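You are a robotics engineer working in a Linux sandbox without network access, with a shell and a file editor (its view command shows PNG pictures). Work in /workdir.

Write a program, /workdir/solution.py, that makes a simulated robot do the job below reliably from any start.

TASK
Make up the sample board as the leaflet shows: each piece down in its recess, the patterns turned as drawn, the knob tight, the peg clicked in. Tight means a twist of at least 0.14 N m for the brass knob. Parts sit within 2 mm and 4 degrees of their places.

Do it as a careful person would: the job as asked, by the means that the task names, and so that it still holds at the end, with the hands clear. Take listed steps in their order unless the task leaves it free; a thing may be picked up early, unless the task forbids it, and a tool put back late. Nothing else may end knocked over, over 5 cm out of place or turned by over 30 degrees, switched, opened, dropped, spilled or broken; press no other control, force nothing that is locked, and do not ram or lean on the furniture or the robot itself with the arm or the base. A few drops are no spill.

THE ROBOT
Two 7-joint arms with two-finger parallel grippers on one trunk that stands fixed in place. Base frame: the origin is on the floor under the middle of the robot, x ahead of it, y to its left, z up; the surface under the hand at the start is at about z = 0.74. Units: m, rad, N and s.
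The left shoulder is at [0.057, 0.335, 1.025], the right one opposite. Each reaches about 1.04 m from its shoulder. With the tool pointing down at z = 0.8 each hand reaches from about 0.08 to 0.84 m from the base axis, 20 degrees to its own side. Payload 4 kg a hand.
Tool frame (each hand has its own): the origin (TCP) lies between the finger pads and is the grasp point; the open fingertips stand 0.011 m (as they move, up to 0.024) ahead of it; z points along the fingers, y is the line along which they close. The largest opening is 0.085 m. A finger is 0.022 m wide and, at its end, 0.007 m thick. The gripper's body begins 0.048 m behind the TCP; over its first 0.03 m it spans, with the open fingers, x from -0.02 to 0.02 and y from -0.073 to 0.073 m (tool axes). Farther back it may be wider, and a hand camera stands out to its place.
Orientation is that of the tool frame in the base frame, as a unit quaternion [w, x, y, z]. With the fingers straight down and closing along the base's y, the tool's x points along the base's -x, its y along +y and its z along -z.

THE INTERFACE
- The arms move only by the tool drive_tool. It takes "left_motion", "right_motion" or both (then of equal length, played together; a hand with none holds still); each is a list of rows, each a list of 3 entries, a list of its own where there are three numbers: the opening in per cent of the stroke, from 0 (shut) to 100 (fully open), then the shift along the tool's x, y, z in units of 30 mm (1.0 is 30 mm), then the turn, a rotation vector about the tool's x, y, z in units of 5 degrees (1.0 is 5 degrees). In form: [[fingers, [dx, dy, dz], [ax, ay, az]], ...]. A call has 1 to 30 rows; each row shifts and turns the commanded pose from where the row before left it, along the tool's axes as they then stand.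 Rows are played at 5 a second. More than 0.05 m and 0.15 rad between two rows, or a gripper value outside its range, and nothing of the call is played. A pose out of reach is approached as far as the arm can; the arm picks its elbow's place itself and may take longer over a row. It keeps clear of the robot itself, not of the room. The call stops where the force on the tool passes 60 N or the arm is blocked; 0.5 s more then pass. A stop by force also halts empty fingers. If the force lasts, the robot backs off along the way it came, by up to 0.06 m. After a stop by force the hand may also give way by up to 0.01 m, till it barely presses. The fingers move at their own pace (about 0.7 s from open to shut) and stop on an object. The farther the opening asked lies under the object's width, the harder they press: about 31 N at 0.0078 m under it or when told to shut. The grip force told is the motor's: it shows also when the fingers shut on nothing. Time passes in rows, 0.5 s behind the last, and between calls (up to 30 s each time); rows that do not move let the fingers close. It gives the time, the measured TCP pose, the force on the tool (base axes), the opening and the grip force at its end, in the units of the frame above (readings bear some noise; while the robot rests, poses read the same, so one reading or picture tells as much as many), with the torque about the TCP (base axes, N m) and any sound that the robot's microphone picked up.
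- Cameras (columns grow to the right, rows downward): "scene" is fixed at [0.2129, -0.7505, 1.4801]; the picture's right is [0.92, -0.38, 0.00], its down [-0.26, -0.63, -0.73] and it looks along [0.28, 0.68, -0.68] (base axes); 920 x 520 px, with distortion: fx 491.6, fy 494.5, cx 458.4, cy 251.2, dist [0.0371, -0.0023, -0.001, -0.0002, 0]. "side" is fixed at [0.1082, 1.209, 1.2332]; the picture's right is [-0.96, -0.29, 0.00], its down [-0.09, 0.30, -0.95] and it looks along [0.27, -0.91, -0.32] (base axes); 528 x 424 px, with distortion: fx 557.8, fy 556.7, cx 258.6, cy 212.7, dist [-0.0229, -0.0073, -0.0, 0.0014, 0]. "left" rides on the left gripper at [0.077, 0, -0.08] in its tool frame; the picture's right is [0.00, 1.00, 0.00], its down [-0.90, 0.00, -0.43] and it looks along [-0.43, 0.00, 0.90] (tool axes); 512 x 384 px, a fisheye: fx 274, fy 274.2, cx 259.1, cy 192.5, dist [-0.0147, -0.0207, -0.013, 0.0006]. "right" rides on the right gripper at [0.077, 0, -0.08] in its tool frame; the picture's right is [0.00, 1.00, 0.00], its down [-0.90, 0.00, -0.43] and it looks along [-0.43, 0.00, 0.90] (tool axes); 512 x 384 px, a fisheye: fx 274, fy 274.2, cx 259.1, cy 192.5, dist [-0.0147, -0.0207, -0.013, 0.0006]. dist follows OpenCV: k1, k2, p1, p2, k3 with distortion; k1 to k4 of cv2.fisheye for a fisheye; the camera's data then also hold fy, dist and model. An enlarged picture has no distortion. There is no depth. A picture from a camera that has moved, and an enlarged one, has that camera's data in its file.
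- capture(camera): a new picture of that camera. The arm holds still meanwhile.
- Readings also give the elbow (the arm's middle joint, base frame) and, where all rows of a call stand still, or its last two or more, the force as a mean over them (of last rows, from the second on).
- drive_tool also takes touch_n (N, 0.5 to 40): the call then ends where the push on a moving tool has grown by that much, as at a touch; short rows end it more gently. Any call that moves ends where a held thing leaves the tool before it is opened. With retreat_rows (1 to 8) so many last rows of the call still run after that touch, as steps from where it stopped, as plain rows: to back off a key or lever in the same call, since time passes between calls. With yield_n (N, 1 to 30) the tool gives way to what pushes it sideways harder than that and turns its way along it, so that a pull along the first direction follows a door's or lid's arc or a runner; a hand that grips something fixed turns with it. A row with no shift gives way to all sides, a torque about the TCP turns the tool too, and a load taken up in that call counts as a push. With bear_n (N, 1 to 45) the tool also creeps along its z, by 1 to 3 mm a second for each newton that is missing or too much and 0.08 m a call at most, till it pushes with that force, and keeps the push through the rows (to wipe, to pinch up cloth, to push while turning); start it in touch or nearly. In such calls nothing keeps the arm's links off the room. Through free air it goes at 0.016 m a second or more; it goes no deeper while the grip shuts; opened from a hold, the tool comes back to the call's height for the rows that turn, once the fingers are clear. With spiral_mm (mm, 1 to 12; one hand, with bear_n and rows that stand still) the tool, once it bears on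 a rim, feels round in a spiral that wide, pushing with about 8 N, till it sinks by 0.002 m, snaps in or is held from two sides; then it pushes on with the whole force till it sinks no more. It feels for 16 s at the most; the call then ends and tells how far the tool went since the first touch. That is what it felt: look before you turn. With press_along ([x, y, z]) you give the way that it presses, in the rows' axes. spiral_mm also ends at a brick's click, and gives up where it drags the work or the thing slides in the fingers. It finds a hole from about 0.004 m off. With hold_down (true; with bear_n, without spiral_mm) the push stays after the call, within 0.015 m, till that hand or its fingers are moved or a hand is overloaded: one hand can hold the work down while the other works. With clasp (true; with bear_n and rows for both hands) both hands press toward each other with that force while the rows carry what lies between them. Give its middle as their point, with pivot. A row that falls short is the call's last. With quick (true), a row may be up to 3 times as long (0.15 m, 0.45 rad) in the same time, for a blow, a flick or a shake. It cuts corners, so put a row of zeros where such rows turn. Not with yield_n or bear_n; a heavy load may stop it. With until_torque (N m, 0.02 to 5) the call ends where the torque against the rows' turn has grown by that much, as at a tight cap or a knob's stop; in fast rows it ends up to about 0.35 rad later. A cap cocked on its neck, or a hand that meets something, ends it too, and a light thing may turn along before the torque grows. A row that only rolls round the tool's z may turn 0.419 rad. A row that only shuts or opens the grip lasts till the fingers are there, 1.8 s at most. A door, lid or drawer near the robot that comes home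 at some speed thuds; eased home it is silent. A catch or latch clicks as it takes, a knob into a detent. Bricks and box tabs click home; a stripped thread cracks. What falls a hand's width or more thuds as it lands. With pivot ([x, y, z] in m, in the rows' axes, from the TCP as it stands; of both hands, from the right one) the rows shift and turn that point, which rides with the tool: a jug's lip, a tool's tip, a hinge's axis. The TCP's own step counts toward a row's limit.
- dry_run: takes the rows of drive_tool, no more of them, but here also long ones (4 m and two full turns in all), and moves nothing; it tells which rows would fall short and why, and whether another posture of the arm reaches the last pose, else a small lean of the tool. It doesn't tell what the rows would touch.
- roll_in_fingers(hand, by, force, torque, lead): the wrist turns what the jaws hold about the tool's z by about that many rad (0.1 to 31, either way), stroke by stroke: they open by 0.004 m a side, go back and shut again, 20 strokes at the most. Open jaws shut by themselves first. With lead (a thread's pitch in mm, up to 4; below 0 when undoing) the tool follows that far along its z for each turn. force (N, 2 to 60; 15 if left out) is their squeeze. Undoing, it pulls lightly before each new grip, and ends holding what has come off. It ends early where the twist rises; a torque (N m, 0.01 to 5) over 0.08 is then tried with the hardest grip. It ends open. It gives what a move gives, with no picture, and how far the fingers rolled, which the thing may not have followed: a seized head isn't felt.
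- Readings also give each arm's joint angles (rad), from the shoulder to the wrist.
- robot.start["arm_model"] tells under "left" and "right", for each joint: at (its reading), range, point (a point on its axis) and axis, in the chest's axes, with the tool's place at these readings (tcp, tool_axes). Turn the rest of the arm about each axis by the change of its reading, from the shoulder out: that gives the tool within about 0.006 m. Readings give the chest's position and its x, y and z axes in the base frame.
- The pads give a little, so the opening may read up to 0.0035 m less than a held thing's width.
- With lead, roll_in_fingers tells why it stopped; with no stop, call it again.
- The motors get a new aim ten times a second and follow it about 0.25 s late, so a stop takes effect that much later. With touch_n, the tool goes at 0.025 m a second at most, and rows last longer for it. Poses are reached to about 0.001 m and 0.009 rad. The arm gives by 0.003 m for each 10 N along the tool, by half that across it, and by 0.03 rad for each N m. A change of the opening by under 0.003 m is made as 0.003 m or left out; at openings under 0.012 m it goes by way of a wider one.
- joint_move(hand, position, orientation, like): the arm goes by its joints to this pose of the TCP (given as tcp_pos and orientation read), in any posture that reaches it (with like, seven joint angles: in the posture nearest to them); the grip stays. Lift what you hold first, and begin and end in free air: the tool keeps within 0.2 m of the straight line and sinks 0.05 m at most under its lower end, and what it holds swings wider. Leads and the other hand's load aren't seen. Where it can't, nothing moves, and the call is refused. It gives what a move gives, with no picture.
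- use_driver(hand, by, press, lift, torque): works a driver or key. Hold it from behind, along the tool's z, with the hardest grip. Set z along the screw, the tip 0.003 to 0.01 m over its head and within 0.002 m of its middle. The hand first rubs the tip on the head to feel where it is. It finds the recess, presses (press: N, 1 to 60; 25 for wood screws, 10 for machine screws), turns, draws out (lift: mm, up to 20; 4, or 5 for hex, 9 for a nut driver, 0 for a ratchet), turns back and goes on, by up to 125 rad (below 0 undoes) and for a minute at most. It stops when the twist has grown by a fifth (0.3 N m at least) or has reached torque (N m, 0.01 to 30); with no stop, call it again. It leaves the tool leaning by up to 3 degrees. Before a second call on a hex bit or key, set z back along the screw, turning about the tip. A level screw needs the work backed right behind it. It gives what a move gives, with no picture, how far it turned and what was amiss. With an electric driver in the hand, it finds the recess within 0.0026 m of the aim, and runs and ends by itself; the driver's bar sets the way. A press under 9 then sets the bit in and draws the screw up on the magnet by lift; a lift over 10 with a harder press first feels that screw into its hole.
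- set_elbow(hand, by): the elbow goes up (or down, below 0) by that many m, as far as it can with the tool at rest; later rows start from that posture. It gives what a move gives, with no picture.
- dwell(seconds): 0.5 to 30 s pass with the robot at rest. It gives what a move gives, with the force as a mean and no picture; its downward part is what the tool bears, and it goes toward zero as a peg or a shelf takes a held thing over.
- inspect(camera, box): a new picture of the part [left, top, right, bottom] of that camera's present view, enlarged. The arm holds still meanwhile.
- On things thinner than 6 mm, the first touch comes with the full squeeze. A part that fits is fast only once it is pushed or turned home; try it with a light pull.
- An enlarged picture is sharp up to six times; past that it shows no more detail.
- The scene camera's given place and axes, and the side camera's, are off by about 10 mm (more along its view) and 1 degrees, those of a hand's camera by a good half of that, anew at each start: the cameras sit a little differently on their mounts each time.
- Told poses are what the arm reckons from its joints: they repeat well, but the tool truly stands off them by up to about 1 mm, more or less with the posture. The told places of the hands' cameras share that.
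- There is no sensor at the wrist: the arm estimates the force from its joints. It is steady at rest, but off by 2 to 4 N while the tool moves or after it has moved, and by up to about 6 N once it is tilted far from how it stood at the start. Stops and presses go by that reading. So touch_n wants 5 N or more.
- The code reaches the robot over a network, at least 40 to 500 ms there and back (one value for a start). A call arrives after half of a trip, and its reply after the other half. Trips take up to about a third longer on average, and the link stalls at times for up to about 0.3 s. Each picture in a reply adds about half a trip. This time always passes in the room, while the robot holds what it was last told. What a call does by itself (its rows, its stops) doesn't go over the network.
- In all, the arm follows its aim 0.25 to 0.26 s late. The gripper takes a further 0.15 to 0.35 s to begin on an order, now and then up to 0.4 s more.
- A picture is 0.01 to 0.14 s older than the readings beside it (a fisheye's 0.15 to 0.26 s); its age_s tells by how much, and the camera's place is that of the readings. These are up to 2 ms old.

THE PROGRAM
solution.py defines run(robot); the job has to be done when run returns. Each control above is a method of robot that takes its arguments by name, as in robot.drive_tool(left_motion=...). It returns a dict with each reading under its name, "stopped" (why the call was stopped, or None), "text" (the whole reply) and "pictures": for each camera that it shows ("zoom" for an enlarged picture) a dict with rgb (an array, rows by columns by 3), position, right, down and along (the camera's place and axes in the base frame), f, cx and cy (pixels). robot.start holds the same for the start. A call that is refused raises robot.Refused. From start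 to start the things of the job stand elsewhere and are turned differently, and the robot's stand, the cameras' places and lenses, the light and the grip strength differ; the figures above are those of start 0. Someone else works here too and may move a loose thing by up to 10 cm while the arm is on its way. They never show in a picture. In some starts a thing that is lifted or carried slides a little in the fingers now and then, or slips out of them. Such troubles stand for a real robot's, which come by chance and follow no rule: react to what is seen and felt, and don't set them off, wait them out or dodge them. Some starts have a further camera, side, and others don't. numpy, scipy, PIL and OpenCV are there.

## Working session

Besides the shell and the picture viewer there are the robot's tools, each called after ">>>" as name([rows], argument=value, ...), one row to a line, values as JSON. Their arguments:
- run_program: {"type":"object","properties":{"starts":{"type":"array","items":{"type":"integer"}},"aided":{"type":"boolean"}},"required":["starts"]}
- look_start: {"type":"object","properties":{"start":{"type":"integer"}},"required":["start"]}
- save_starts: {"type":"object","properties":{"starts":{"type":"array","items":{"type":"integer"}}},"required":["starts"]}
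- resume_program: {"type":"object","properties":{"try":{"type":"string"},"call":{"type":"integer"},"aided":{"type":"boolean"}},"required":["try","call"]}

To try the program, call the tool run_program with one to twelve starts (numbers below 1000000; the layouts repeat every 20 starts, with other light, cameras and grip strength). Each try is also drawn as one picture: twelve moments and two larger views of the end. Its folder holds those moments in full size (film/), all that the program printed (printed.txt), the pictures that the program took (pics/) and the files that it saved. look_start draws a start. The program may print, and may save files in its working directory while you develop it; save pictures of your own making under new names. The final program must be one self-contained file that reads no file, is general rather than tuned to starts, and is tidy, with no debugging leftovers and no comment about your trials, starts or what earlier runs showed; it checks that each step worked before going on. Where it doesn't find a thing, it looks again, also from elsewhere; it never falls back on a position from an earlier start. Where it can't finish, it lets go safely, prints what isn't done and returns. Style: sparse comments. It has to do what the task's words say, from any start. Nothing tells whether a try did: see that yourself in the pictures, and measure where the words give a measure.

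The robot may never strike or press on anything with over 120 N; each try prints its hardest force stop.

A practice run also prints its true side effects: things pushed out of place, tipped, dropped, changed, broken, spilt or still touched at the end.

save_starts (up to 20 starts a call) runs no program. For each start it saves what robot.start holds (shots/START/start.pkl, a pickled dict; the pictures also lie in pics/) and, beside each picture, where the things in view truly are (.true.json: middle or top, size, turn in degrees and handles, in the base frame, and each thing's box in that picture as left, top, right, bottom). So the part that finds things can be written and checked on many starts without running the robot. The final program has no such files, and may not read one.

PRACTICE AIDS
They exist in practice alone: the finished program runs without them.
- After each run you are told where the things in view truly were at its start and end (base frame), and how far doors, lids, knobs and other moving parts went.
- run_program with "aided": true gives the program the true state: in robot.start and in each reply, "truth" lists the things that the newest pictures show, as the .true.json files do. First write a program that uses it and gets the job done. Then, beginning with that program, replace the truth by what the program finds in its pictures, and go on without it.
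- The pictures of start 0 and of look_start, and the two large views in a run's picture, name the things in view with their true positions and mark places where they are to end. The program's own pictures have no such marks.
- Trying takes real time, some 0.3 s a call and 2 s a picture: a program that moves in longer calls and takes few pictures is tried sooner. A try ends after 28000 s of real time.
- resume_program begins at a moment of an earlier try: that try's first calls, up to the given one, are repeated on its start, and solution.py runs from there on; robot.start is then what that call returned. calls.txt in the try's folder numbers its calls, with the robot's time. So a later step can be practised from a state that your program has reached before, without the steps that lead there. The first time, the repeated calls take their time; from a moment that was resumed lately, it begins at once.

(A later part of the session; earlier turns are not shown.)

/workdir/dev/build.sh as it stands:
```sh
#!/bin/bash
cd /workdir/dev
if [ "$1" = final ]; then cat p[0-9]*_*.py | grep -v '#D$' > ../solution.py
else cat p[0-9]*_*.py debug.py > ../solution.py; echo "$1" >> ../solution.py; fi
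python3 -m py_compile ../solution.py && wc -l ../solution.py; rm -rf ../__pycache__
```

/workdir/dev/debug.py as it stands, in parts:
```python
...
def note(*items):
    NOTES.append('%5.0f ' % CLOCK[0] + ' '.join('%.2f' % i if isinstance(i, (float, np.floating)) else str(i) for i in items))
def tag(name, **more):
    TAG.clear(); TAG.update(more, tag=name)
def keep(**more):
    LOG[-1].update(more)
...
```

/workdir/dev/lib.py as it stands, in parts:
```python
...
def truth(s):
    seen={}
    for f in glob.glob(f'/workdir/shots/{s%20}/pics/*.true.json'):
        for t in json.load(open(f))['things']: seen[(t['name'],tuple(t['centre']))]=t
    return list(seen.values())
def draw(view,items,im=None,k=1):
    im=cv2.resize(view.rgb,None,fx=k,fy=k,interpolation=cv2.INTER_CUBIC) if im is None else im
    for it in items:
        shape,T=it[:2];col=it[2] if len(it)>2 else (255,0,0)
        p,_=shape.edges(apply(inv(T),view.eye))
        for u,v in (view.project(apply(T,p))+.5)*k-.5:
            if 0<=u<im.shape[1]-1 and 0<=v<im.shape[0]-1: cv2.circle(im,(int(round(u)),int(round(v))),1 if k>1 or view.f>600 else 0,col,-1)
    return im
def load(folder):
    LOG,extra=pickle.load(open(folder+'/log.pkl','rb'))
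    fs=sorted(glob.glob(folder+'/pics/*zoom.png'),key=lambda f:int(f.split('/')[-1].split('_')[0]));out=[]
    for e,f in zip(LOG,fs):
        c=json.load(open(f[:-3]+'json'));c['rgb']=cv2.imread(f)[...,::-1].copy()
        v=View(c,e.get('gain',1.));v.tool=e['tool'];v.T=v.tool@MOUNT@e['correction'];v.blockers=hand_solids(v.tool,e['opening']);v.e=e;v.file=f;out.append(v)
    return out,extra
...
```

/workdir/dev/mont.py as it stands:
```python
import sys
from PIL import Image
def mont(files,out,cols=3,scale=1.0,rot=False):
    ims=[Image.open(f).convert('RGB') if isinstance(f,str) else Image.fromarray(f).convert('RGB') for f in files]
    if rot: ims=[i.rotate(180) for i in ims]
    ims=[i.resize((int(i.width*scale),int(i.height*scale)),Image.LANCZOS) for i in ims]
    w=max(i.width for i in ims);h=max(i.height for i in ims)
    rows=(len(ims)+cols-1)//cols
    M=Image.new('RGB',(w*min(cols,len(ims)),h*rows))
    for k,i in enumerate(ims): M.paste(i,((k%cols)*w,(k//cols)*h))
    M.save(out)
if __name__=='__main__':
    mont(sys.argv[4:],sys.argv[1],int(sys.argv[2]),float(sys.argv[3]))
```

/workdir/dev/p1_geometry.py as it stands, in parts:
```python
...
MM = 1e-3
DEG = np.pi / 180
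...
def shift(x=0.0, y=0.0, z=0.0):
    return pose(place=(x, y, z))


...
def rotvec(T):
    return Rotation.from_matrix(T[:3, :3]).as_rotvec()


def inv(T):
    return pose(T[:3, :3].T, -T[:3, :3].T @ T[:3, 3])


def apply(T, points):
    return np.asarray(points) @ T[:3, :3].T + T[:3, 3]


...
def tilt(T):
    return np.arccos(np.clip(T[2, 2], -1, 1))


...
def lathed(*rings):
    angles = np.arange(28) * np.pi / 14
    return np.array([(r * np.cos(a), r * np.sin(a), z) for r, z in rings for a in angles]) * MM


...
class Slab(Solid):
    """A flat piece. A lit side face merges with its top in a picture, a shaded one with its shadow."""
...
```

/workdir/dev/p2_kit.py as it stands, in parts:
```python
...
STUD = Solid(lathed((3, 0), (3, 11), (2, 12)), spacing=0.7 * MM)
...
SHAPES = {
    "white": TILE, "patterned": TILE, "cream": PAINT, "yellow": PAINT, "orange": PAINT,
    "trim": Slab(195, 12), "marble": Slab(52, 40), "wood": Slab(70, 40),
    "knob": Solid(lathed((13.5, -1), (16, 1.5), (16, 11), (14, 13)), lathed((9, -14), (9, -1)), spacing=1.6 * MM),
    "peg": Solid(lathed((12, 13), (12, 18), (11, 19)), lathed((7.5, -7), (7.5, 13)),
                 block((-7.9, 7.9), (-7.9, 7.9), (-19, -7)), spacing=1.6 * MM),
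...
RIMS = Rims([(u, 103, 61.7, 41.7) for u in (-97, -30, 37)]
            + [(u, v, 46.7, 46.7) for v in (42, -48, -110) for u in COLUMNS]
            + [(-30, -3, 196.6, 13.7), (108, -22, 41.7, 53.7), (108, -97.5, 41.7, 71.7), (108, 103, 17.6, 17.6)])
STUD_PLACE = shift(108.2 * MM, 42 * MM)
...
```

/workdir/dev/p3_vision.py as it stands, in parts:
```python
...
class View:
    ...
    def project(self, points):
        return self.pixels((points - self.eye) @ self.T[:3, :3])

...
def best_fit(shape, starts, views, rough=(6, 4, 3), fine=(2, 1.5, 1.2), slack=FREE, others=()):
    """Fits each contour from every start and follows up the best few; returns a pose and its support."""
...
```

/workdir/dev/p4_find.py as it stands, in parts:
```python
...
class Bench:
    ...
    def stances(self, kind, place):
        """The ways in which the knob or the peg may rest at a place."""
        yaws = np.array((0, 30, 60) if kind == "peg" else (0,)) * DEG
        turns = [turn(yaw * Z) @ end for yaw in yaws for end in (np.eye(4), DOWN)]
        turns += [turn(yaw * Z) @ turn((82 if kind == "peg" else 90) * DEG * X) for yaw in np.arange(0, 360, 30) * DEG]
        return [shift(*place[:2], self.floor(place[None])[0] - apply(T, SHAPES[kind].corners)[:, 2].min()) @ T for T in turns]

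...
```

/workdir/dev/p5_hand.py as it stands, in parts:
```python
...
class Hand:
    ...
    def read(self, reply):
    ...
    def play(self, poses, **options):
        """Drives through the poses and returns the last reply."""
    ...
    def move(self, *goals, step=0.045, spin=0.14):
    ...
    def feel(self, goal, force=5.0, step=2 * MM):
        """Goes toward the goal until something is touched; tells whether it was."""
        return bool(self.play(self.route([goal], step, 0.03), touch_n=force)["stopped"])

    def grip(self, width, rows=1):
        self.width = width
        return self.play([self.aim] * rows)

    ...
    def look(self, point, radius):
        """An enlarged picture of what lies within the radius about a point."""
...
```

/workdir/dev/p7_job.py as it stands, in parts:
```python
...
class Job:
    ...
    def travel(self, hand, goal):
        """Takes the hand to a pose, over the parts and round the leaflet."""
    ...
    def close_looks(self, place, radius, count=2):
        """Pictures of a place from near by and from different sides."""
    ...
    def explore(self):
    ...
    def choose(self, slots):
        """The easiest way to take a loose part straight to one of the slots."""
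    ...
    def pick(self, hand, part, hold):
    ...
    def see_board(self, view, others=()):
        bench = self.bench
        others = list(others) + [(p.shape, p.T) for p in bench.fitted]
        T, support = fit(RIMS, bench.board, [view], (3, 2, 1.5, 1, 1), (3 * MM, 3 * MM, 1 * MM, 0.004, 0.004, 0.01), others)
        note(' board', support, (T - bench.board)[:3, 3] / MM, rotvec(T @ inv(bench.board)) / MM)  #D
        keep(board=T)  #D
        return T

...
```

View /tmp/a.png

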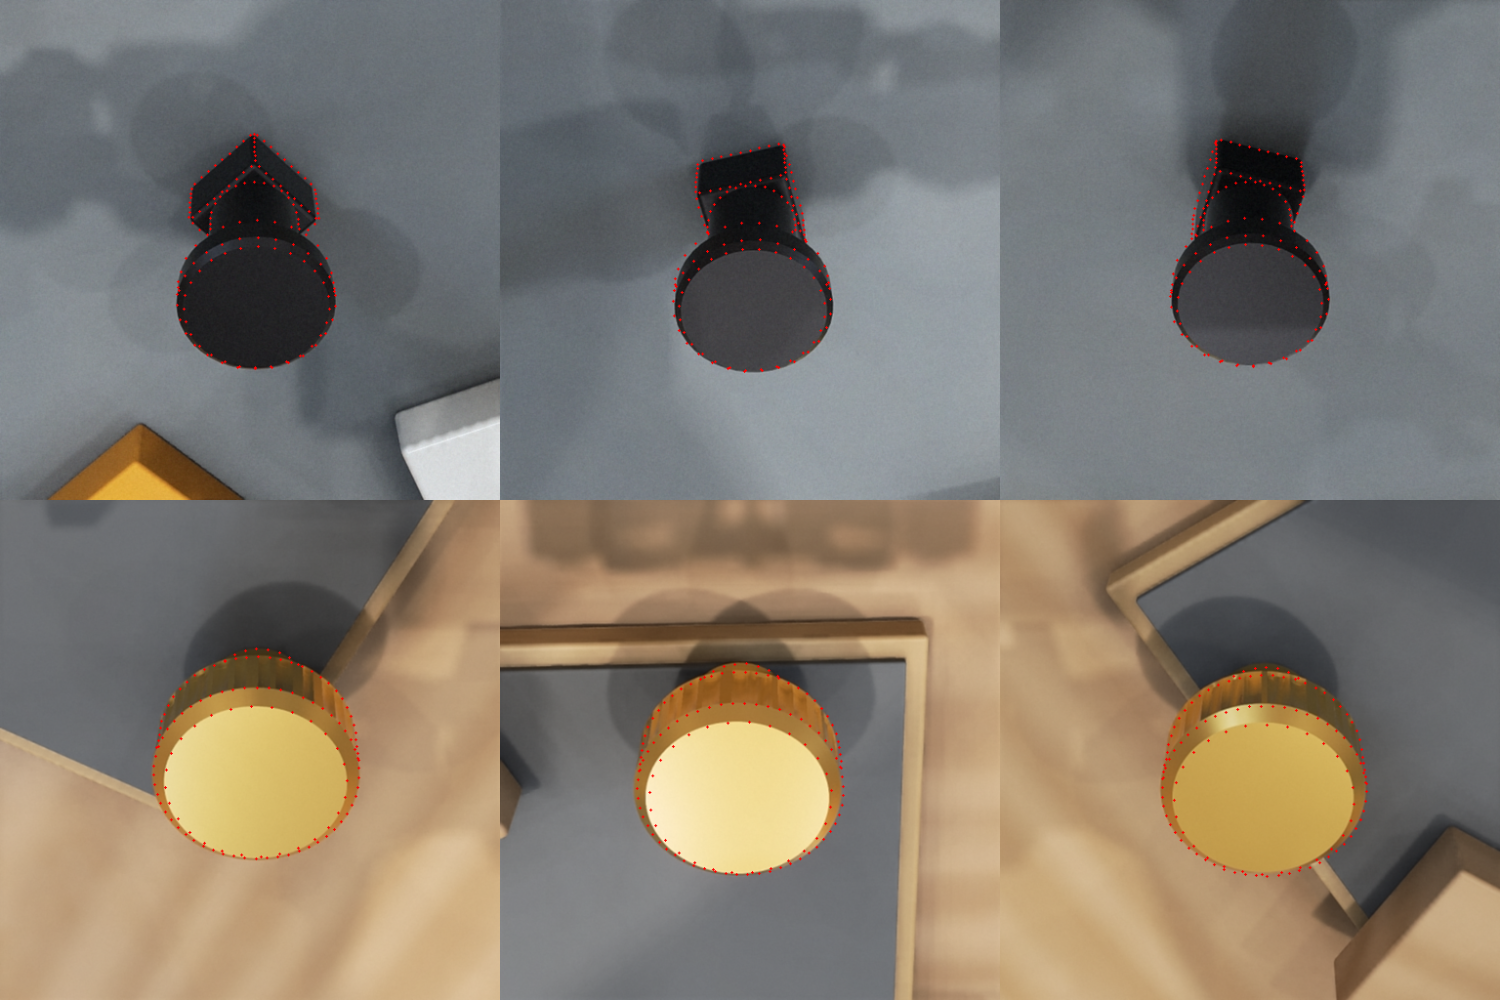

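```bash
cd /workdir/dev && export OMP_NUM_THREADS=1 OPENBLAS_NUM_THREADS=1 && cat > t24.py <<'E'
exec(open('lib.py').read())
import collections
d=collections.defaultdict(set)
for s in range(20):
  for t in truth(s):
    d[t['name']].add(tuple(t['size']))
    if 'knob' in t['name'] or 'peg' in t['name']: print(s,{k:v for k,v in t.items() if k not in('box','size')})
for k in d: print(k,d[k])
E
python3 t24.py; ls ../runs
```

```text
sample board {(0.286, 0.29, 0.031)}
white tile {(0.045, 0.045, 0.012)}
brass trim {(0.195, 0.012, 0.012)}
patterned tile {(0.045, 0.045, 0.012)}
cream paint sample {(0.06, 0.04, 0.012)}
yellow paint sample {(0.06, 0.04, 0.012)}
002_start0
003_start0
004_start0
005_start0
005_start16
006_start1
006_start2
006_start3
006_start4
006_start5
006_start6
006_start7
006_start8
006_start9
007_start10
007_start11
007_start12
007_start13
007_start14
007_start15
007_start17
007_start18
007_start19
008_start5
```

```bash
cd /workdir/dev && export OMP_NUM_THREADS=1 OPENBLAS_NUM_THREADS=1 && cat > t25.py <<'E'
exec(open('lib.py').read())
V,_=load('/workdir/runs/008_start5')
ims=[]
for t in (138,150,231,496,503,517):
    v=min([v for v in V if 'fit' in v.e],key=lambda v:abs(v.e['time']-t))
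    items=[(SHAPES[v.e['kind']],v.e['fit'])]+([(RIMS,v.e['board'],(0,255,0))] if 'board' in v.e else [])
    ims.append(cv2.resize(draw(v,items),(520,520)))
cv2.imwrite('/tmp/a.png',np.vstack([np.hstack(ims[:3]),np.hstack(ims[3:])])[...,::-1])
E
python3 t25.py
```

```text
(no output)
```

View /tmp/a.png

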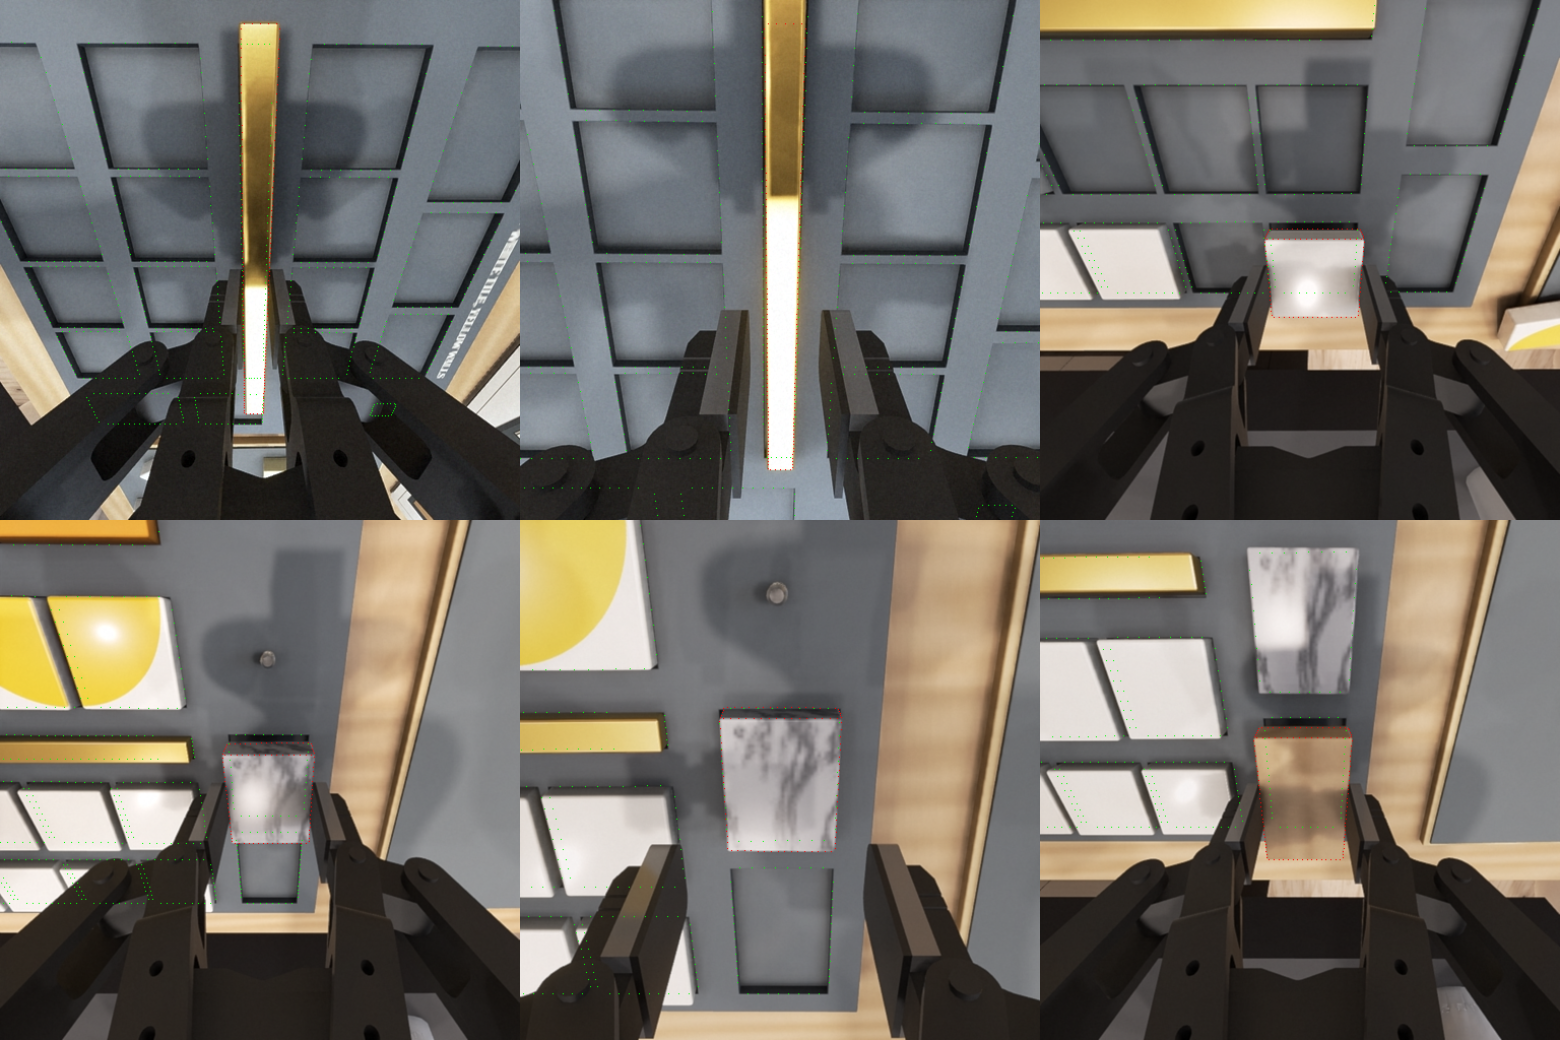

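```bash
cd /workdir/dev && export OMP_NUM_THREADS=1 OPENBLAS_NUM_THREADS=1 && python3 - <<'E'
s=open('p2_kit.py').read()
s=s.replace('Slab(52, 40), "wood": Slab(70, 40)','Slab(52, 40, 14), "wood": Slab(70, 40, 14)').replace('lathed((9, -14), (9, -1))','lathed((9, -15), (9, -1))')
open('p2_kit.py','w').write(s)
E
cat > x1.py <<'E'

def show(name, r, hand):
    hand.read(r)
    note(name, (hand.at[:3,3]-HOME[0][:3,3])/MM, hand.opening/MM, hand.force, hand.torque*100, r['stopped'], {k:v for k,v in r.items() if not k.startswith(('left','right','chest','pict','text','stopped','time'))})
HOME=[None]
def work(self):
    self.explore()
    bench=self.bench
    for slot in self.steps[2][2:]:
        part=[p for p in bench.loose if p.kind==slot.kind][0]
        tag(part.kind, T=part.T, kind=part.kind)
        vs=self.close_looks(part.place, 0.04, 2)
        part.T,sup=best_fit(part.shape,bench.stances(part.kind,part.place),vs,(8,6,4,3),(2,1.5,1,1))
        note(part.kind,sup,part.place/MM,tilt(part.T)/DEG)
        hand, part, hold, slot, seat = self.choose([slot])
        self.pick(hand, part, hold)
        self.travel(hand, shift(z=0.022) @ bench.board @ seat @ inv(hand.grasp))
        tag('hover', kind=part.kind, T=hand.at @ hand.grasp, seat=seat)
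        view = hand.look(apply(hand.at @ hand.grasp, (0, 0, 0)) + 0.02 * hand.at[:3, 0], 0.07)
        T, support = best_fit(part.shape, [view.tool @ hand.grasp], [view], (3, 2, 1.5), (1.2, 1, 1), slack=(.003,.003,.003,.05,.05,.05))
        keep(fit=T)
        change = inv(view.tool) @ T
        note(' held', support, (change - hand.grasp)[:3, 3] / MM, rotvec(change @ inv(hand.grasp)) / DEG)
        hand.grasp = inv(view.tool) @ T
        home = HOME[0] = self.see_board(view, [(part.shape, T)]) @ seat @ inv(hand.grasp)
        hand.move(shift(z=0.018) @ home)
        touched = hand.feel(shift(z=-4 * MM) @ home)
        note(' touch', touched, (hand.at - home)[:3, 3] / MM, hand.force)
        hand.look(apply(hand.at @ hand.grasp, (0, 0, 0)), 0.05)
        if part.kind=='knob':
            for i in range(5):
                r=self.robot.roll_in_fingers(hand=hand.name, by=6.3 if i<2 else 31, lead=1.0, torque=0.2)
                show('roll',r,hand); hand.aim=hand.at; hand.width=hand.opening
                view=hand.look(apply(hand.at @ hand.grasp, (0, 0, 0)), 0.05)
                T, support = best_fit(part.shape, [view.tool @ hand.grasp], [view], (3, 2, 1.5), (1.2, 1, 1), slack=(.003,.003,.003,.05,.05,.05))
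                note('  knob',support,(T-bench.board@seat)[:3,3]/MM,tilt(T)/DEG)
                if r['stopped']: break
        else:
            for f in (8,14,20,28,36):
                show('press %d'%f,hand.play([hand.aim]*6,bear_n=f),hand)
            hand.look(apply(hand.at @ hand.grasp, (0, 0, 0)), 0.05)
            for i in range(3):
                show('pull',hand.play([shift(z=.001)@hand.aim]*3),hand)
        hand.grip(hand.opening + 8 * MM, 2)
        hand.part = None
        hand.move(shift(z=0.05) @ hand.aim)
        part.T=bench.board@seat; bench.fitted.append(part)
        tag('check',kind=part.kind,T=part.T)
        vs=self.close_looks(part.place, 0.04, 2)
        T,sup=best_fit(part.shape,[part.T],vs,(8,6,4,3),(2,1.5,1,1))
        note('end',sup,(T-part.T)[:3,3]/MM,tilt(T)/DEG)
Job.work=work
E
./build.sh "$(cat x1.py)"
```

```text
1251 ../solution.py
```

>>> run_program(starts=[2,5], aided=true)

```text
start 2: the program ran to its end; ended at 396 s after 111 calls; force stops 0; side effects: none; picture: runs/009_start2/film.png
truly, at the start (base frame, m): sample board middle [0.467, 0.036, 0.755], turned -92.0 degrees; white tile middle [0.353, 0.451, 0.755], turned 104.0 degrees; white tile middle [0.419, -0.221, 0.755], turned -24.0 degrees; white tile middle [0.33, 0.283, 0.754], turned 125.0 degrees; white tile middle [0.339, -0.383, 0.755], turned 77.0 degrees; white tile middle [0.448, 0.393, 0.755], turned -99.0 degrees; white tile middle [0.501, -0.272, 0.755], turned -119.0 degrees; white tile middle [0.466, 0.48, 0.755], turned -178.0 degrees; white tile middle [0.449, -0.402, 0.755], turned 78.0 degrees; brass trim middle [0.628, 0.424, 0.755], turned -14.0 degrees; patterned tile middle [0.328, 0.375, 0.753], turned -154.0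 degrees; patterned tile middle [0.336, -0.253, 0.755], turned 17.0 degrees; patterned tile middle [0.455, 0.262, 0.755], turned 83.0 degrees; patterned tile middle [0.433, -0.29, 0.755], turned -84.0 degrees; cream paint sample middle [0.488, -0.165, 0.755], turned -169.0 degrees; yellow paint sample middle [0.529, 0.278, 0.755], turned -91.0 degrees
truly, at the end (base frame, m): sample board middle [0.467, 0.036, 0.755], turned -92.0 degrees; white tile middle [0.353, 0.451, 0.755], turned 104.0 degrees; white tile middle [0.419, -0.221, 0.755], turned -24.0 degrees; white tile middle [0.33, 0.283, 0.754], turned 125.0 degrees; white tile middle [0.339, -0.383, 0.755], turned 77.0 degrees; white tile middle [0.448, 0.393, 0.755], turned -99.0 degrees; white tile middle [0.501, -0.272, 0.755], turned -119.0 degrees; white tile middle [0.466, 0.48, 0.755], turned -178.0 degrees; white tile middle [0.449, -0.402, 0.755], turned 78.0 degrees; brass trim middle [0.628, 0.424, 0.755], turned -14.0 degrees; patterned tile middle [0.328, 0.375, 0.753], turned -154.0 degrees; patterned tile middle [0.336, -0.253, 0.755], turned 17.0 degrees; patterned tile middle [0.455, 0.262, 0.755], turned 83.0 degrees; patterned tile middle [0.433, -0.29, 0.755], turned -84.0 degrees; cream paint sample middle [0.488, -0.165, 0.755], turned -169.0 degrees; yellow paint sample middle [0.529, 0.278, 0.755], turned -91.0 degrees
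sim 395 cpu 31

start 5: the program ran to its end; ended at 385 s after 104 calls; force stops 0; side effects: none; picture: runs/009_start5/film.png
truly, at the start (base frame, m): sample board middle [0.488, -0.06, 0.755], turned -90.0 degrees; white tile middle [0.332, 0.37, 0.752], turned 175.0 degrees; white tile middle [0.369, -0.385, 0.755], turned -89.0 degrees; white tile middle [0.384, 0.129, 0.755], turned 89.0 degrees; white tile middle [0.507, -0.513, 0.755], turned -6.0 degrees; white tile middle [0.527, 0.193, 0.755], turned 30.0 degrees; white tile middle [0.402, -0.281, 0.755], turned 40.0 degrees; white tile middle [0.466, 0.382, 0.755], turned -22.0 degrees; white tile middle [0.382, -0.519, 0.755], turned 55.0 degrees; brass trim middle [0.591, 0.301, 0.755], turned 98.0 degrees; patterned tile middle [0.353, 0.26, 0.755], turned 91.0 degrees; patterned tile middle [0.321, -0.26, 0.754], turned 20.0 degrees; patterned tile middle [0.457, 0.178, 0.755], turned -90.0 degrees; patterned tile middle [0.444, -0.383, 0.755], turned -89.0 degrees; cream paint sample middle [0.517, -0.297, 0.755], turned -89.0 degrees; yellow paint sample middle [0.614, 0.153, 0.755], turned -51.0 degrees
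truly, at the end (base frame, m): sample board middle [0.488, -0.06, 0.755], turned -90.0 degrees; white tile middle [0.332, 0.37, 0.752], turned 175.0 degrees; white tile middle [0.369, -0.385, 0.755], turned -89.0 degrees; white tile middle [0.384, 0.129, 0.755], turned 89.0 degrees; white tile middle [0.507, -0.513, 0.755], turned -6.0 degrees; white tile middle [0.527, 0.193, 0.755], turned 30.0 degrees; white tile middle [0.402, -0.281, 0.755], turned 40.0 degrees; white tile middle [0.466, 0.382, 0.755], turned -22.0 degrees; white tile middle [0.382, -0.519, 0.755], turned 55.0 degrees; brass trim middle [0.591, 0.301, 0.755], turned 98.0 degrees; patterned tile middle [0.353, 0.26, 0.755], turned 91.0 degrees; patterned tile middle [0.321, -0.26, 0.754], turned 20.0 degrees; patterned tile middle [0.457, 0.178, 0.755], turned -90.0 degrees; patterned tile middle [0.444, -0.383, 0.755], turned -89.0 degrees; cream paint sample middle [0.517, -0.297, 0.755], turned -89.0 degrees; yellow paint sample middle [0.614, 0.153, 0.755], turned -51.0 degrees
Traceback (most recent call last):
  File "solution.py", line 1192, in run
    _run(robot)
    ~~~~^^^^^^^
  File "solution.py", line 1161, in run
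    job.work()
    ~~~~~~~~^^
  File "solution.py", line 1245, in work
    hand.move(shift(z=0.05) @ hand.aim)
    ~~~~~~~~~^^^^^^^^^^^^^^^^^^^^^^^^^^
  File "solution.py", line 811, in move
    raise Trouble(f"the {self.name} hand did not get there ({reply['stopped']})")
<run_path>.Trouble: the left hand did not get there (None)

sim 385 cpu 26
```

```bash
cd /workdir && for s in 2 5; do cat runs/009_start$s/notes.txt | cut -c1-300;  sed -e 's/\(left\|right\) joints allow a turn about the tool.s z of: \[[^]]*\]//g' runs/009_start$s/texts.txt | grep '[a-zA-Z]' | cut -c1-400; done
```

```text
   20 board right [466.7  36.2 758.8] -92.15
   59 board left [467.5  36.7 759.7] -92.05
   77 missing []
  112 knob 0.83 [ 603.4 -291.9  764.7] 0.50
  116 pick right knob 0.83 [-0.5 -0.6  0.3] 0.50 0.45 0.00
  122  grip 31.60 [-0.8 -0.3  1.1]
  125  held 0.85 [ 0.8  0.  -0.7] [-0.3  0.1 -0. ]
  125  board 0.86 [-0.4 -0.4 -0.6] [-0.1  1.  -2.1]
  128  touch True [ 0.1 -0.2 11.5] [-1.   0.2 -0.4]
  161 roll [-0.4  0.  10.7] 47.60 [-0.9 -0.2  1.1] [ -4. -15.   2.] None {'fingers rolled': 6.301, 'strokes': 3, 'truth': [{'name': 'sample board', 'centre': [0.467, 0.036, 0.755], 'size': [0.286, 0.29, 0.031], 'yaw': -92.0, 'tilt': 0, 'foot_top_z': [0.74, 0.771]}, {'name': 'white tile', 'centre': [
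  161   knob 0.43 [-0.9 -0.3  9.3] 1.07
  195 roll [-0.1 -1.  10.1] 47.60 [-0.4 -0.3  0.7] [5. 5. 3.] None {'fingers rolled': 6.301, 'strokes': 3, 'truth': [{'name': 'sample board', 'centre': [0.467, 0.036, 0.755], 'size': [0.286, 0.29, 0.031], 'yaw': -92.0, 'tilt': 0, 'foot_top_z': [0.74, 0.771]}, {'name': 'white tile', 'centre': [0.353,
  195   knob 0.41 [-0.8 -0.5  8.4] 1.22
  258 roll [ 0.2 -0.8  8.2] 47.60 [-0.7 -0.6  1. ] [ 7. -5. -4.] None {'fingers rolled': 13.963, 'strokes': 5, 'truth': [{'name': 'sample board', 'centre': [0.467, 0.036, 0.755], 'size': [0.286, 0.29, 0.031], 'yaw': -92.0, 'tilt': 0, 'foot_top_z': [0.74, 0.771]}, {'name': 'white tile', 'centre': [0.
  258   knob 0.32 [ 0.4 -0.6  8.7] 0.96
  329 roll [-0.2 -0.5  7.9] 47.60 [-0.6 -0.1  0.9] [ -7. -18.   5.] the twist at the wrist rose to the torque asked for {'fingers rolled': 11.886, 'strokes': 6, 'truth': [{'name': 'sample board', 'centre': [0.467, 0.036, 0.755], 'size': [0.286, 0.29, 0.031], 'yaw': -92.0, 'tilt': 0, 'foot_top_z': [0
  329   knob 0.36 [-1.  -0.5  5.4] 0.60
  337 end 0.85 [-1.1 -0.7  0.3] 0.60
  348 peg 0.62 [549.9 347.9 770. ] 0.19
  352 pick left peg 0.74 [-0.4 -0.2 -0. ] 0.19 0.33 0.00
  358  grip 24.10 [-0.5  0.3  0.7]
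  361  held 0.70 [-0.2 -0.2  0.7] [-0.  -0.2 -0.2]
  361  board 0.87 [-0.1 -0.2  0.4] [-0.  -0.3 -1.2]
  365  touch True [0.3 0.1 3.6] [0.1 0.1 1.1]
  367 press 8 [ 0.5 -0.4  1.4] 24.10 [-2.   1.8  8.2] [14. 13. -8.] None {'truth': [{'name': 'sample board', 'centre': [0.467, 0.036, 0.755], 'size': [0.286, 0.29, 0.031], 'yaw': -92.0, 'tilt': 0, 'foot_top_z': [0.74, 0.771]}, {'name': 'white tile', 'centre': [0.353, 0.451, 0.755], 'size': [0.045, 0
  369 press 14 [ 0.5 -0.7  1.3] 24.10 [-3.4  2.4 13.3] [16. 15. -7.] None {'truth': [{'name': 'sample board', 'centre': [0.467, 0.036, 0.755], 'size': [0.286, 0.29, 0.031], 'yaw': -92.0, 'tilt': 0, 'foot_top_z': [0.74, 0.771]}, {'name': 'white tile', 'centre': [0.353, 0.451, 0.755], 'size': [0.045, 
  371 press 20 [-0.1 -0.7  0.2] 24.10 [-7.4  3.8 20.3] [ 22.   7. -12.] None {'heard': 'snap', 'truth': [{'name': 'sample board', 'centre': [0.467, 0.036, 0.755], 'size': [0.286, 0.29, 0.031], 'yaw': -92.0, 'tilt': 0, 'foot_top_z': [0.74, 0.771]}, {'name': 'white tile', 'centre': [0.353, 0.451, 0.75
  373 press 28 [ 0.  -1.3 -1.6] 23.70 [-9.8  5.2 26.2] [ 28.   6. -12.] None {'truth': [{'name': 'sample board', 'centre': [0.467, 0.036, 0.755], 'size': [0.286, 0.29, 0.031], 'yaw': -92.0, 'tilt': 0, 'foot_top_z': [0.74, 0.771]}, {'name': 'white tile', 'centre': [0.353, 0.451, 0.755], 'size': [0.04
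  375 press 36 [  0.   -3.5 -16.4] 23.70 [-9.9  2.8 26.7] [13.  1. -5.] None {'truth': [{'name': 'sample board', 'centre': [0.467, 0.036, 0.755], 'size': [0.286, 0.29, 0.031], 'yaw': -92.0, 'tilt': 0, 'foot_top_z': [0.74, 0.771]}, {'name': 'white tile', 'centre': [0.353, 0.451, 0.755], 'size': [0.04
  377 pull [ -0.1  -2.8 -16.7] 23.70 [-8.9  3.3 26.1] [14. -4. -3.] None {'truth': [{'name': 'sample board', 'centre': [0.467, 0.036, 0.755], 'size': [0.286, 0.29, 0.031], 'yaw': -92.0, 'tilt': 0, 'foot_top_z': [0.74, 0.771]}, {'name': 'white tile', 'centre': [0.353, 0.451, 0.755], 'size': [0.045, 0
  378 pull [ -0.1  -2.8 -16.7] 23.70 [-8.7  3.  25.2] [14. -6. -5.] None {'truth': [{'name': 'sample board', 'centre': [0.467, 0.036, 0.755], 'size': [0.286, 0.29, 0.031], 'yaw': -92.0, 'tilt': 0, 'foot_top_z': [0.74, 0.771]}, {'name': 'white tile', 'centre': [0.353, 0.451, 0.755], 'size': [0.045, 0
  379 pull [ -0.1  -2.8 -16.7] 23.70 [-8.2  2.5 23.8] [14. -6. -3.] None {'truth': [{'name': 'sample board', 'centre': [0.467, 0.036, 0.755], 'size': [0.286, 0.29, 0.031], 'yaw': -92.0, 'tilt': 0, 'foot_top_z': [0.74, 0.771]}, {'name': 'white tile', 'centre': [0.353, 0.451, 0.755], 'size': [0.045, 0
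  395 end 0.54 [-1.  -0.9  0.3] 0.61
   20  / TOUCH
   59  / TOUCH
  128  / TOUCH
  161 fingers rolled: 6.301 / strokes: 3
  195 fingers rolled: 6.301 / strokes: 3
  258 fingers rolled: 13.963 / strokes: 5
  329 fingers rolled: 11.886 / strokes: 6 / stopped: the twist at the wrist rose to the torque asked for
  365  / TOUCH
  371  / heard: snap
  371  / heard: snap
   20 board right [488.  -59.9 758.9] -90.23
   60 board left [488.7 -60.3 759.1] -89.84
   79 missing []
  109 knob 0.85 [ 619.  -480.5  764.8] 0.24
  114 pick right knob 0.83 [-0.1 -0.8  0.3] 0.24 0.27 0.00
  121  grip 31.50 [ 1.2  2.1 -0.8]
  124  held 0.83 [ 0.9 -0.3 -0.6] [0.  0.5 0.1]
  124  board 0.87 [ 0.4  0.5 -0.4] [-0.5 -1.  -7. ]
  127  touch True [-0.3 -0.9  8.2] [ 0.2  0.6 -0.4]
  162 roll [-0.4 -0.2  6.1] 47.10 [ 0.6  1.9 -1.1] [-39.  25.  16.] None {'fingers rolled': 6.301, 'strokes': 4, 'truth': [{'name': 'sample board', 'centre': [0.488, -0.06, 0.755], 'size': [0.286, 0.29, 0.031], 'yaw': -90.0, 'tilt': 0, 'foot_top_z': [0.74, 0.771]}, {'name': 'white tile', 'centre': [
  162   knob 0.88 [-0.8 -0.2  6. ] 0.12
  196 roll [-0.5 -0.2  5.5] 47.70 [ 1.2  1.3 -1.7] [-55.  30.  18.] None {'fingers rolled': 6.301, 'strokes': 4, 'truth': [{'name': 'sample board', 'centre': [0.488, -0.06, 0.755], 'size': [0.286, 0.29, 0.031], 'yaw': -90.0, 'tilt': 0, 'foot_top_z': [0.74, 0.771]}, {'name': 'white tile', 'centre': [
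  196   knob 0.88 [-0.7  0.2  5.1] 0.00
  261 roll [ 0.1 -1.1  3.7] 47.70 [ 2.1  1.9 -0.8] [-34.  36.  -8.] None {'fingers rolled': 14.137, 'strokes': 6, 'truth': [{'name': 'sample board', 'centre': [0.488, -0.06, 0.755], 'size': [0.286, 0.29, 0.031], 'yaw': -90.0, 'tilt': 0, 'foot_top_z': [0.74, 0.771]}, {'name': 'white tile', 'centre': 
  261   knob 0.84 [-1.7  0.1  2.8] 0.00
  329 roll [-0.5 -0.7  2.5] 46.80 [ 1.1  1.1 -0.1] [-18.  26.  12.] the twist at the wrist rose to the torque asked for {'fingers rolled': 10.559, 'strokes': 6, 'truth': [{'name': 'sample board', 'centre': [0.488, -0.06, 0.755], 'size': [0.286, 0.29, 0.031], 'yaw': -90.0, 'tilt': 0, 'foot_top_z': [0
  329   knob 0.87 [-0.3  0.5  1.3] 0.43
  338 end 0.88 [-0.9  0.7  1.2] 0.39
  348 peg 0.71 [462.8 295.6 769. ] 0.33
  353 pick left peg 0.67 [-0.1  0.7  0.1] 0.33 0.65 1.50
  359  grip 23.70 [1.6 1.3 0.3]
  362  held 0.66 [0.4 0.2 0. ] [ 0.5 -0.  -0.8]
  362  board 0.91 [-1.  -0.3  0.2] [ 0.4 -0.7  1.7]
  367  touch True [ 0.5 -0.1  5.3] [1.1 0.7 2.5]
  369 press 8 [ 0.6 -0.4  5.3] 23.70 [-1.   2.6  7. ] [-3. 25. -4.] None {'truth': [{'name': 'sample board', 'centre': [0.488, -0.06, 0.755], 'size': [0.286, 0.29, 0.031], 'yaw': -90.0, 'tilt': 0, 'foot_top_z': [0.74, 0.771]}, {'name': 'white tile', 'centre': [0.332, 0.37, 0.752], 'size': [0.045, 0.
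  371 press 14 [ 1.4 -4.6  3.8] 24.00 [-2.4  1.2 12.2] [-2. 14. -5.] None {'truth': [{'name': 'sample board', 'centre': [0.488, -0.06, 0.755], 'size': [0.286, 0.29, 0.031], 'yaw': -90.0, 'tilt': 0, 'foot_top_z': [0.74, 0.771]}, {'name': 'white tile', 'centre': [0.332, 0.37, 0.752], 'size': [0.045, 0
  373 press 20 [ 2.9 -8.7  1. ] 24.00 [-1.8  1.8 17.1] [-31.   8.  -6.] None {'truth': [{'name': 'sample board', 'centre': [0.488, -0.06, 0.755], 'size': [0.286, 0.29, 0.031], 'yaw': -90.0, 'tilt': 0, 'foot_top_z': [0.74, 0.771]}, {'name': 'white tile', 'centre': [0.332, 0.37, 0.752], 'size': [0.045
  375 press 28 [  0.9 -20.9 -18.2] 23.70 [ 1.  -8.1 13.9] [-35.  40.  -1.] None {'truth': [{'name': 'sample board', 'centre': [0.488, -0.06, 0.755], 'size': [0.286, 0.29, 0.031], 'yaw': -90.0, 'tilt': 0, 'foot_top_z': [0.74, 0.771]}, {'name': 'white tile', 'centre': [0.332, 0.37, 0.752], 'size': [0.
  377 press 36 [  0.9 -21.1 -18.4] 23.70 [-9.1  6.3 35.4] [ 6. 66. -2.] None {'truth': [{'name': 'sample board', 'centre': [0.488, -0.06, 0.755], 'size': [0.286, 0.29, 0.031], 'yaw': -90.0, 'tilt': 0, 'foot_top_z': [0.74, 0.771]}, {'name': 'white tile', 'centre': [0.332, 0.37, 0.752], 'size': [0.045
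  378 pull [  0.9 -21.  -18.4] 23.70 [-7.9  5.2 33.9] [ 6. 71.  2.] None {'truth': [{'name': 'sample board', 'centre': [0.488, -0.06, 0.755], 'size': [0.286, 0.29, 0.031], 'yaw': -90.0, 'tilt': 0, 'foot_top_z': [0.74, 0.771]}, {'name': 'white tile', 'centre': [0.332, 0.37, 0.752], 'size': [0.045, 0.
  380 pull [  0.9 -21.  -18.4] 23.70 [-7.6  4.7 32.9] [ 5. 67.  4.] None {'truth': [{'name': 'sample board', 'centre': [0.488, -0.06, 0.755], 'size': [0.286, 0.29, 0.031], 'yaw': -90.0, 'tilt': 0, 'foot_top_z': [0.74, 0.771]}, {'name': 'white tile', 'centre': [0.332, 0.37, 0.752], 'size': [0.045, 0.
  381 pull [  0.9 -21.  -18.3] 23.70 [-7.1  4.2 31.6] [ 2. 65.  6.] None {'truth': [{'name': 'sample board', 'centre': [0.488, -0.06, 0.755], 'size': [0.286, 0.29, 0.031], 'yaw': -90.0, 'tilt': 0, 'foot_top_z': [0.74, 0.771]}, {'name': 'white tile', 'centre': [0.332, 0.37, 0.752], 'size': [0.045, 0.
   20  / TOUCH
   60  / TOUCH
  127  / TOUCH
  162 fingers rolled: 6.301 / strokes: 4
  196 fingers rolled: 6.301 / strokes: 4
  261 fingers rolled: 14.137 / strokes: 6
  329 fingers rolled: 10.559 / strokes: 6 / stopped: the twist at the wrist rose to the torque asked for
  367  / TOUCH
```

```bash
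cd /workdir/dev && export OMP_NUM_THREADS=1 OPENBLAS_NUM_THREADS=1 && cat > t25.py <<'E'
exec(open('lib.py').read())
ims=[]
for s,ts in ((2,(125,128,361,365)),(5,(124,127,362,367))):
  V,_=load(f'/workdir/runs/009_start{s}')
  for t in ts:
    v=min(V,key=lambda v:abs(v.e['time']-t))
    items=([(SHAPES[v.e['kind']],v.e['fit'])] if 'fit' in v.e else [])+([(RIMS,v.e['board'],(0,255,0)),(STUD,v.e['board']@STUD_PLACE,(0,255,0))] if 'board' in v.e else [])
    im=draw(v,items)
    c=v.project(apply(v.tool,(0,0,.03)))
    w=int(v.f*.5)
    ims.append(cv2.resize(cv2.getRectSubPix(im,(w,w),(float(c[0]),float(c[1]))),(400,400),interpolation=cv2.INTER_CUBIC))
im=np.vstack([np.hstack(ims[:4]),np.hstack(ims[4:])])
cv2.imwrite('/tmp/a.png',(255*(im[...,::-1]/255)**.7).astype('u1'))
E
python3 t25.py
```

```text
(no output)
```

View /tmp/a.png

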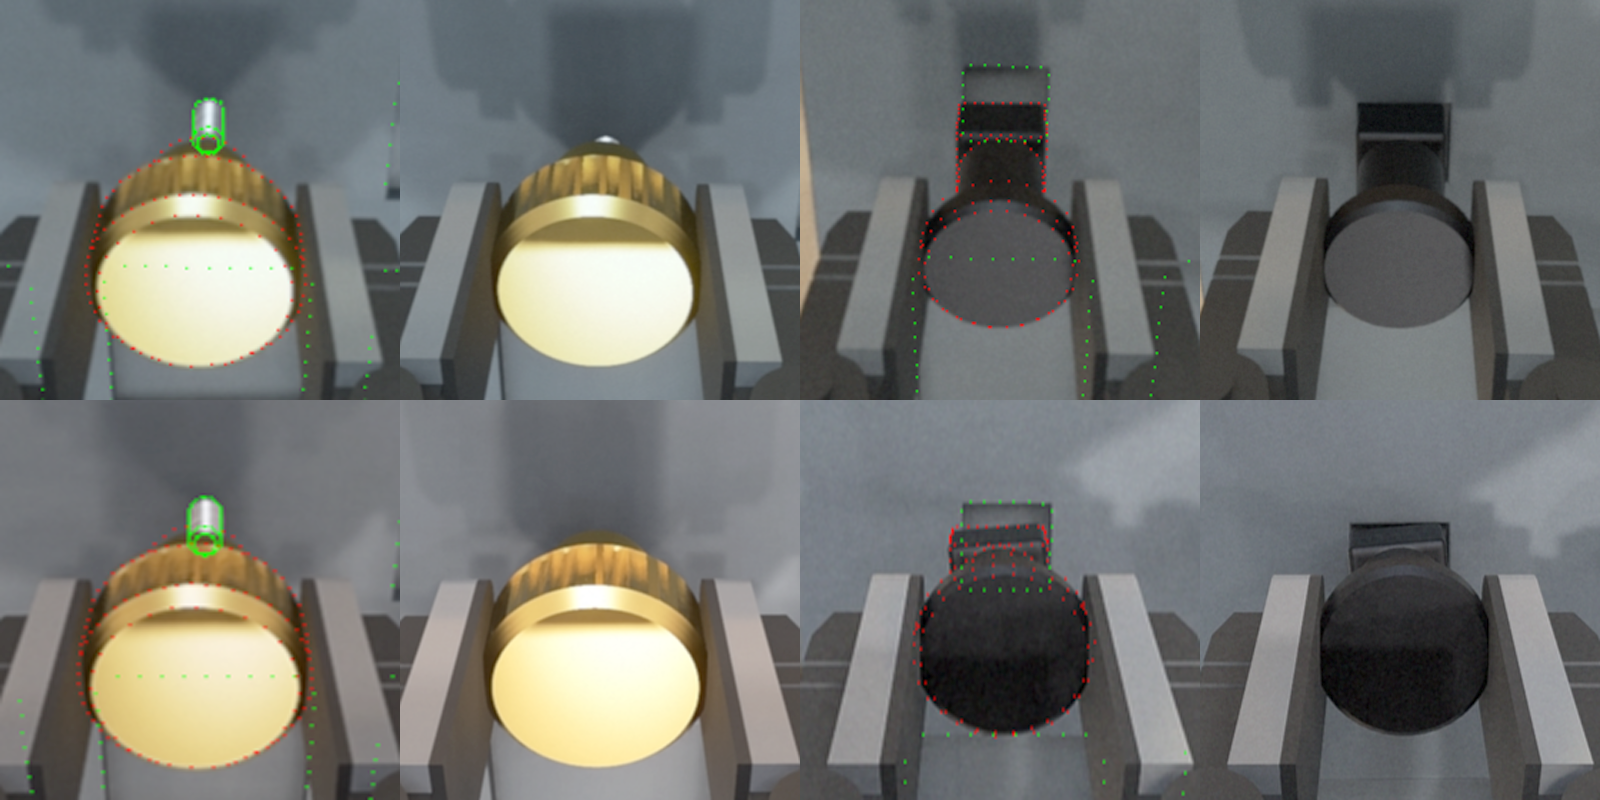

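```bash
cd /workdir/dev && export OMP_NUM_THREADS=1 OPENBLAS_NUM_THREADS=1 && ls ../runs/009_start5/pics | tail -5; cat > t25.py <<'E'
exec(open('lib.py').read())
ims=[]
V,_=load(f'/workdir/runs/009_start5')
for t in (353,362,367):
    v=min(V,key=lambda v:abs(v.e['time']-t))
    items=([(SHAPES[v.e['kind']],v.e['fit'])] if 'fit' in v.e else [])+([(RIMS,v.e['board'],(0,255,0)),(STUD,v.e['board']@STUD_PLACE,(0,255,0))] if 'board' in v.e else [])
    if 'board' in v.e: print(inv(v.e['board']@v.e['seat'])@v.e['fit'], inv(v.tool)@v.e['fit'], rotvec(v.e['correction'])/DEG,v.e['correction'][:3,3]/MM)
    im=draw(v,items,k=4)
    c=v.project(v.e['fit'][:3,3] if 'fit' in v.e else apply(v.tool,(0,0,.03)))*4
    w=int(v.f*.3*4)
    ims.append(cv2.resize(cv2.getRectSubPix(im,(w,w),(float(c[0]),float(c[1]))),(500,500),interpolation=cv2.INTER_CUBIC))
im=np.hstack(ims)
cv2.imwrite('/tmp/a.png',(255*(im[...,::-1]/255)**.6).astype('u1'))
E
python3 t25.py
```

```text
110_zoom.png
114_zoom.json
114_zoom.png
120_zoom.json
120_zoom.png
[[ 1.   -0.01 -0.01  0.  ]
 [ 0.01  1.    0.   -0.  ]
 [ 0.01 -0.    1.    0.02]
 [ 0.    0.    0.    1.  ]] [[-0.01 -0.97  0.26 -0.  ]
 [-1.    0.01  0.01  0.  ]
 [-0.01 -0.26 -0.97  0.03]
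 [ 0.    0.    0.    1.  ]] [ 0.06  0.39 -0.33] [-2.29  3.76 10.62]
```

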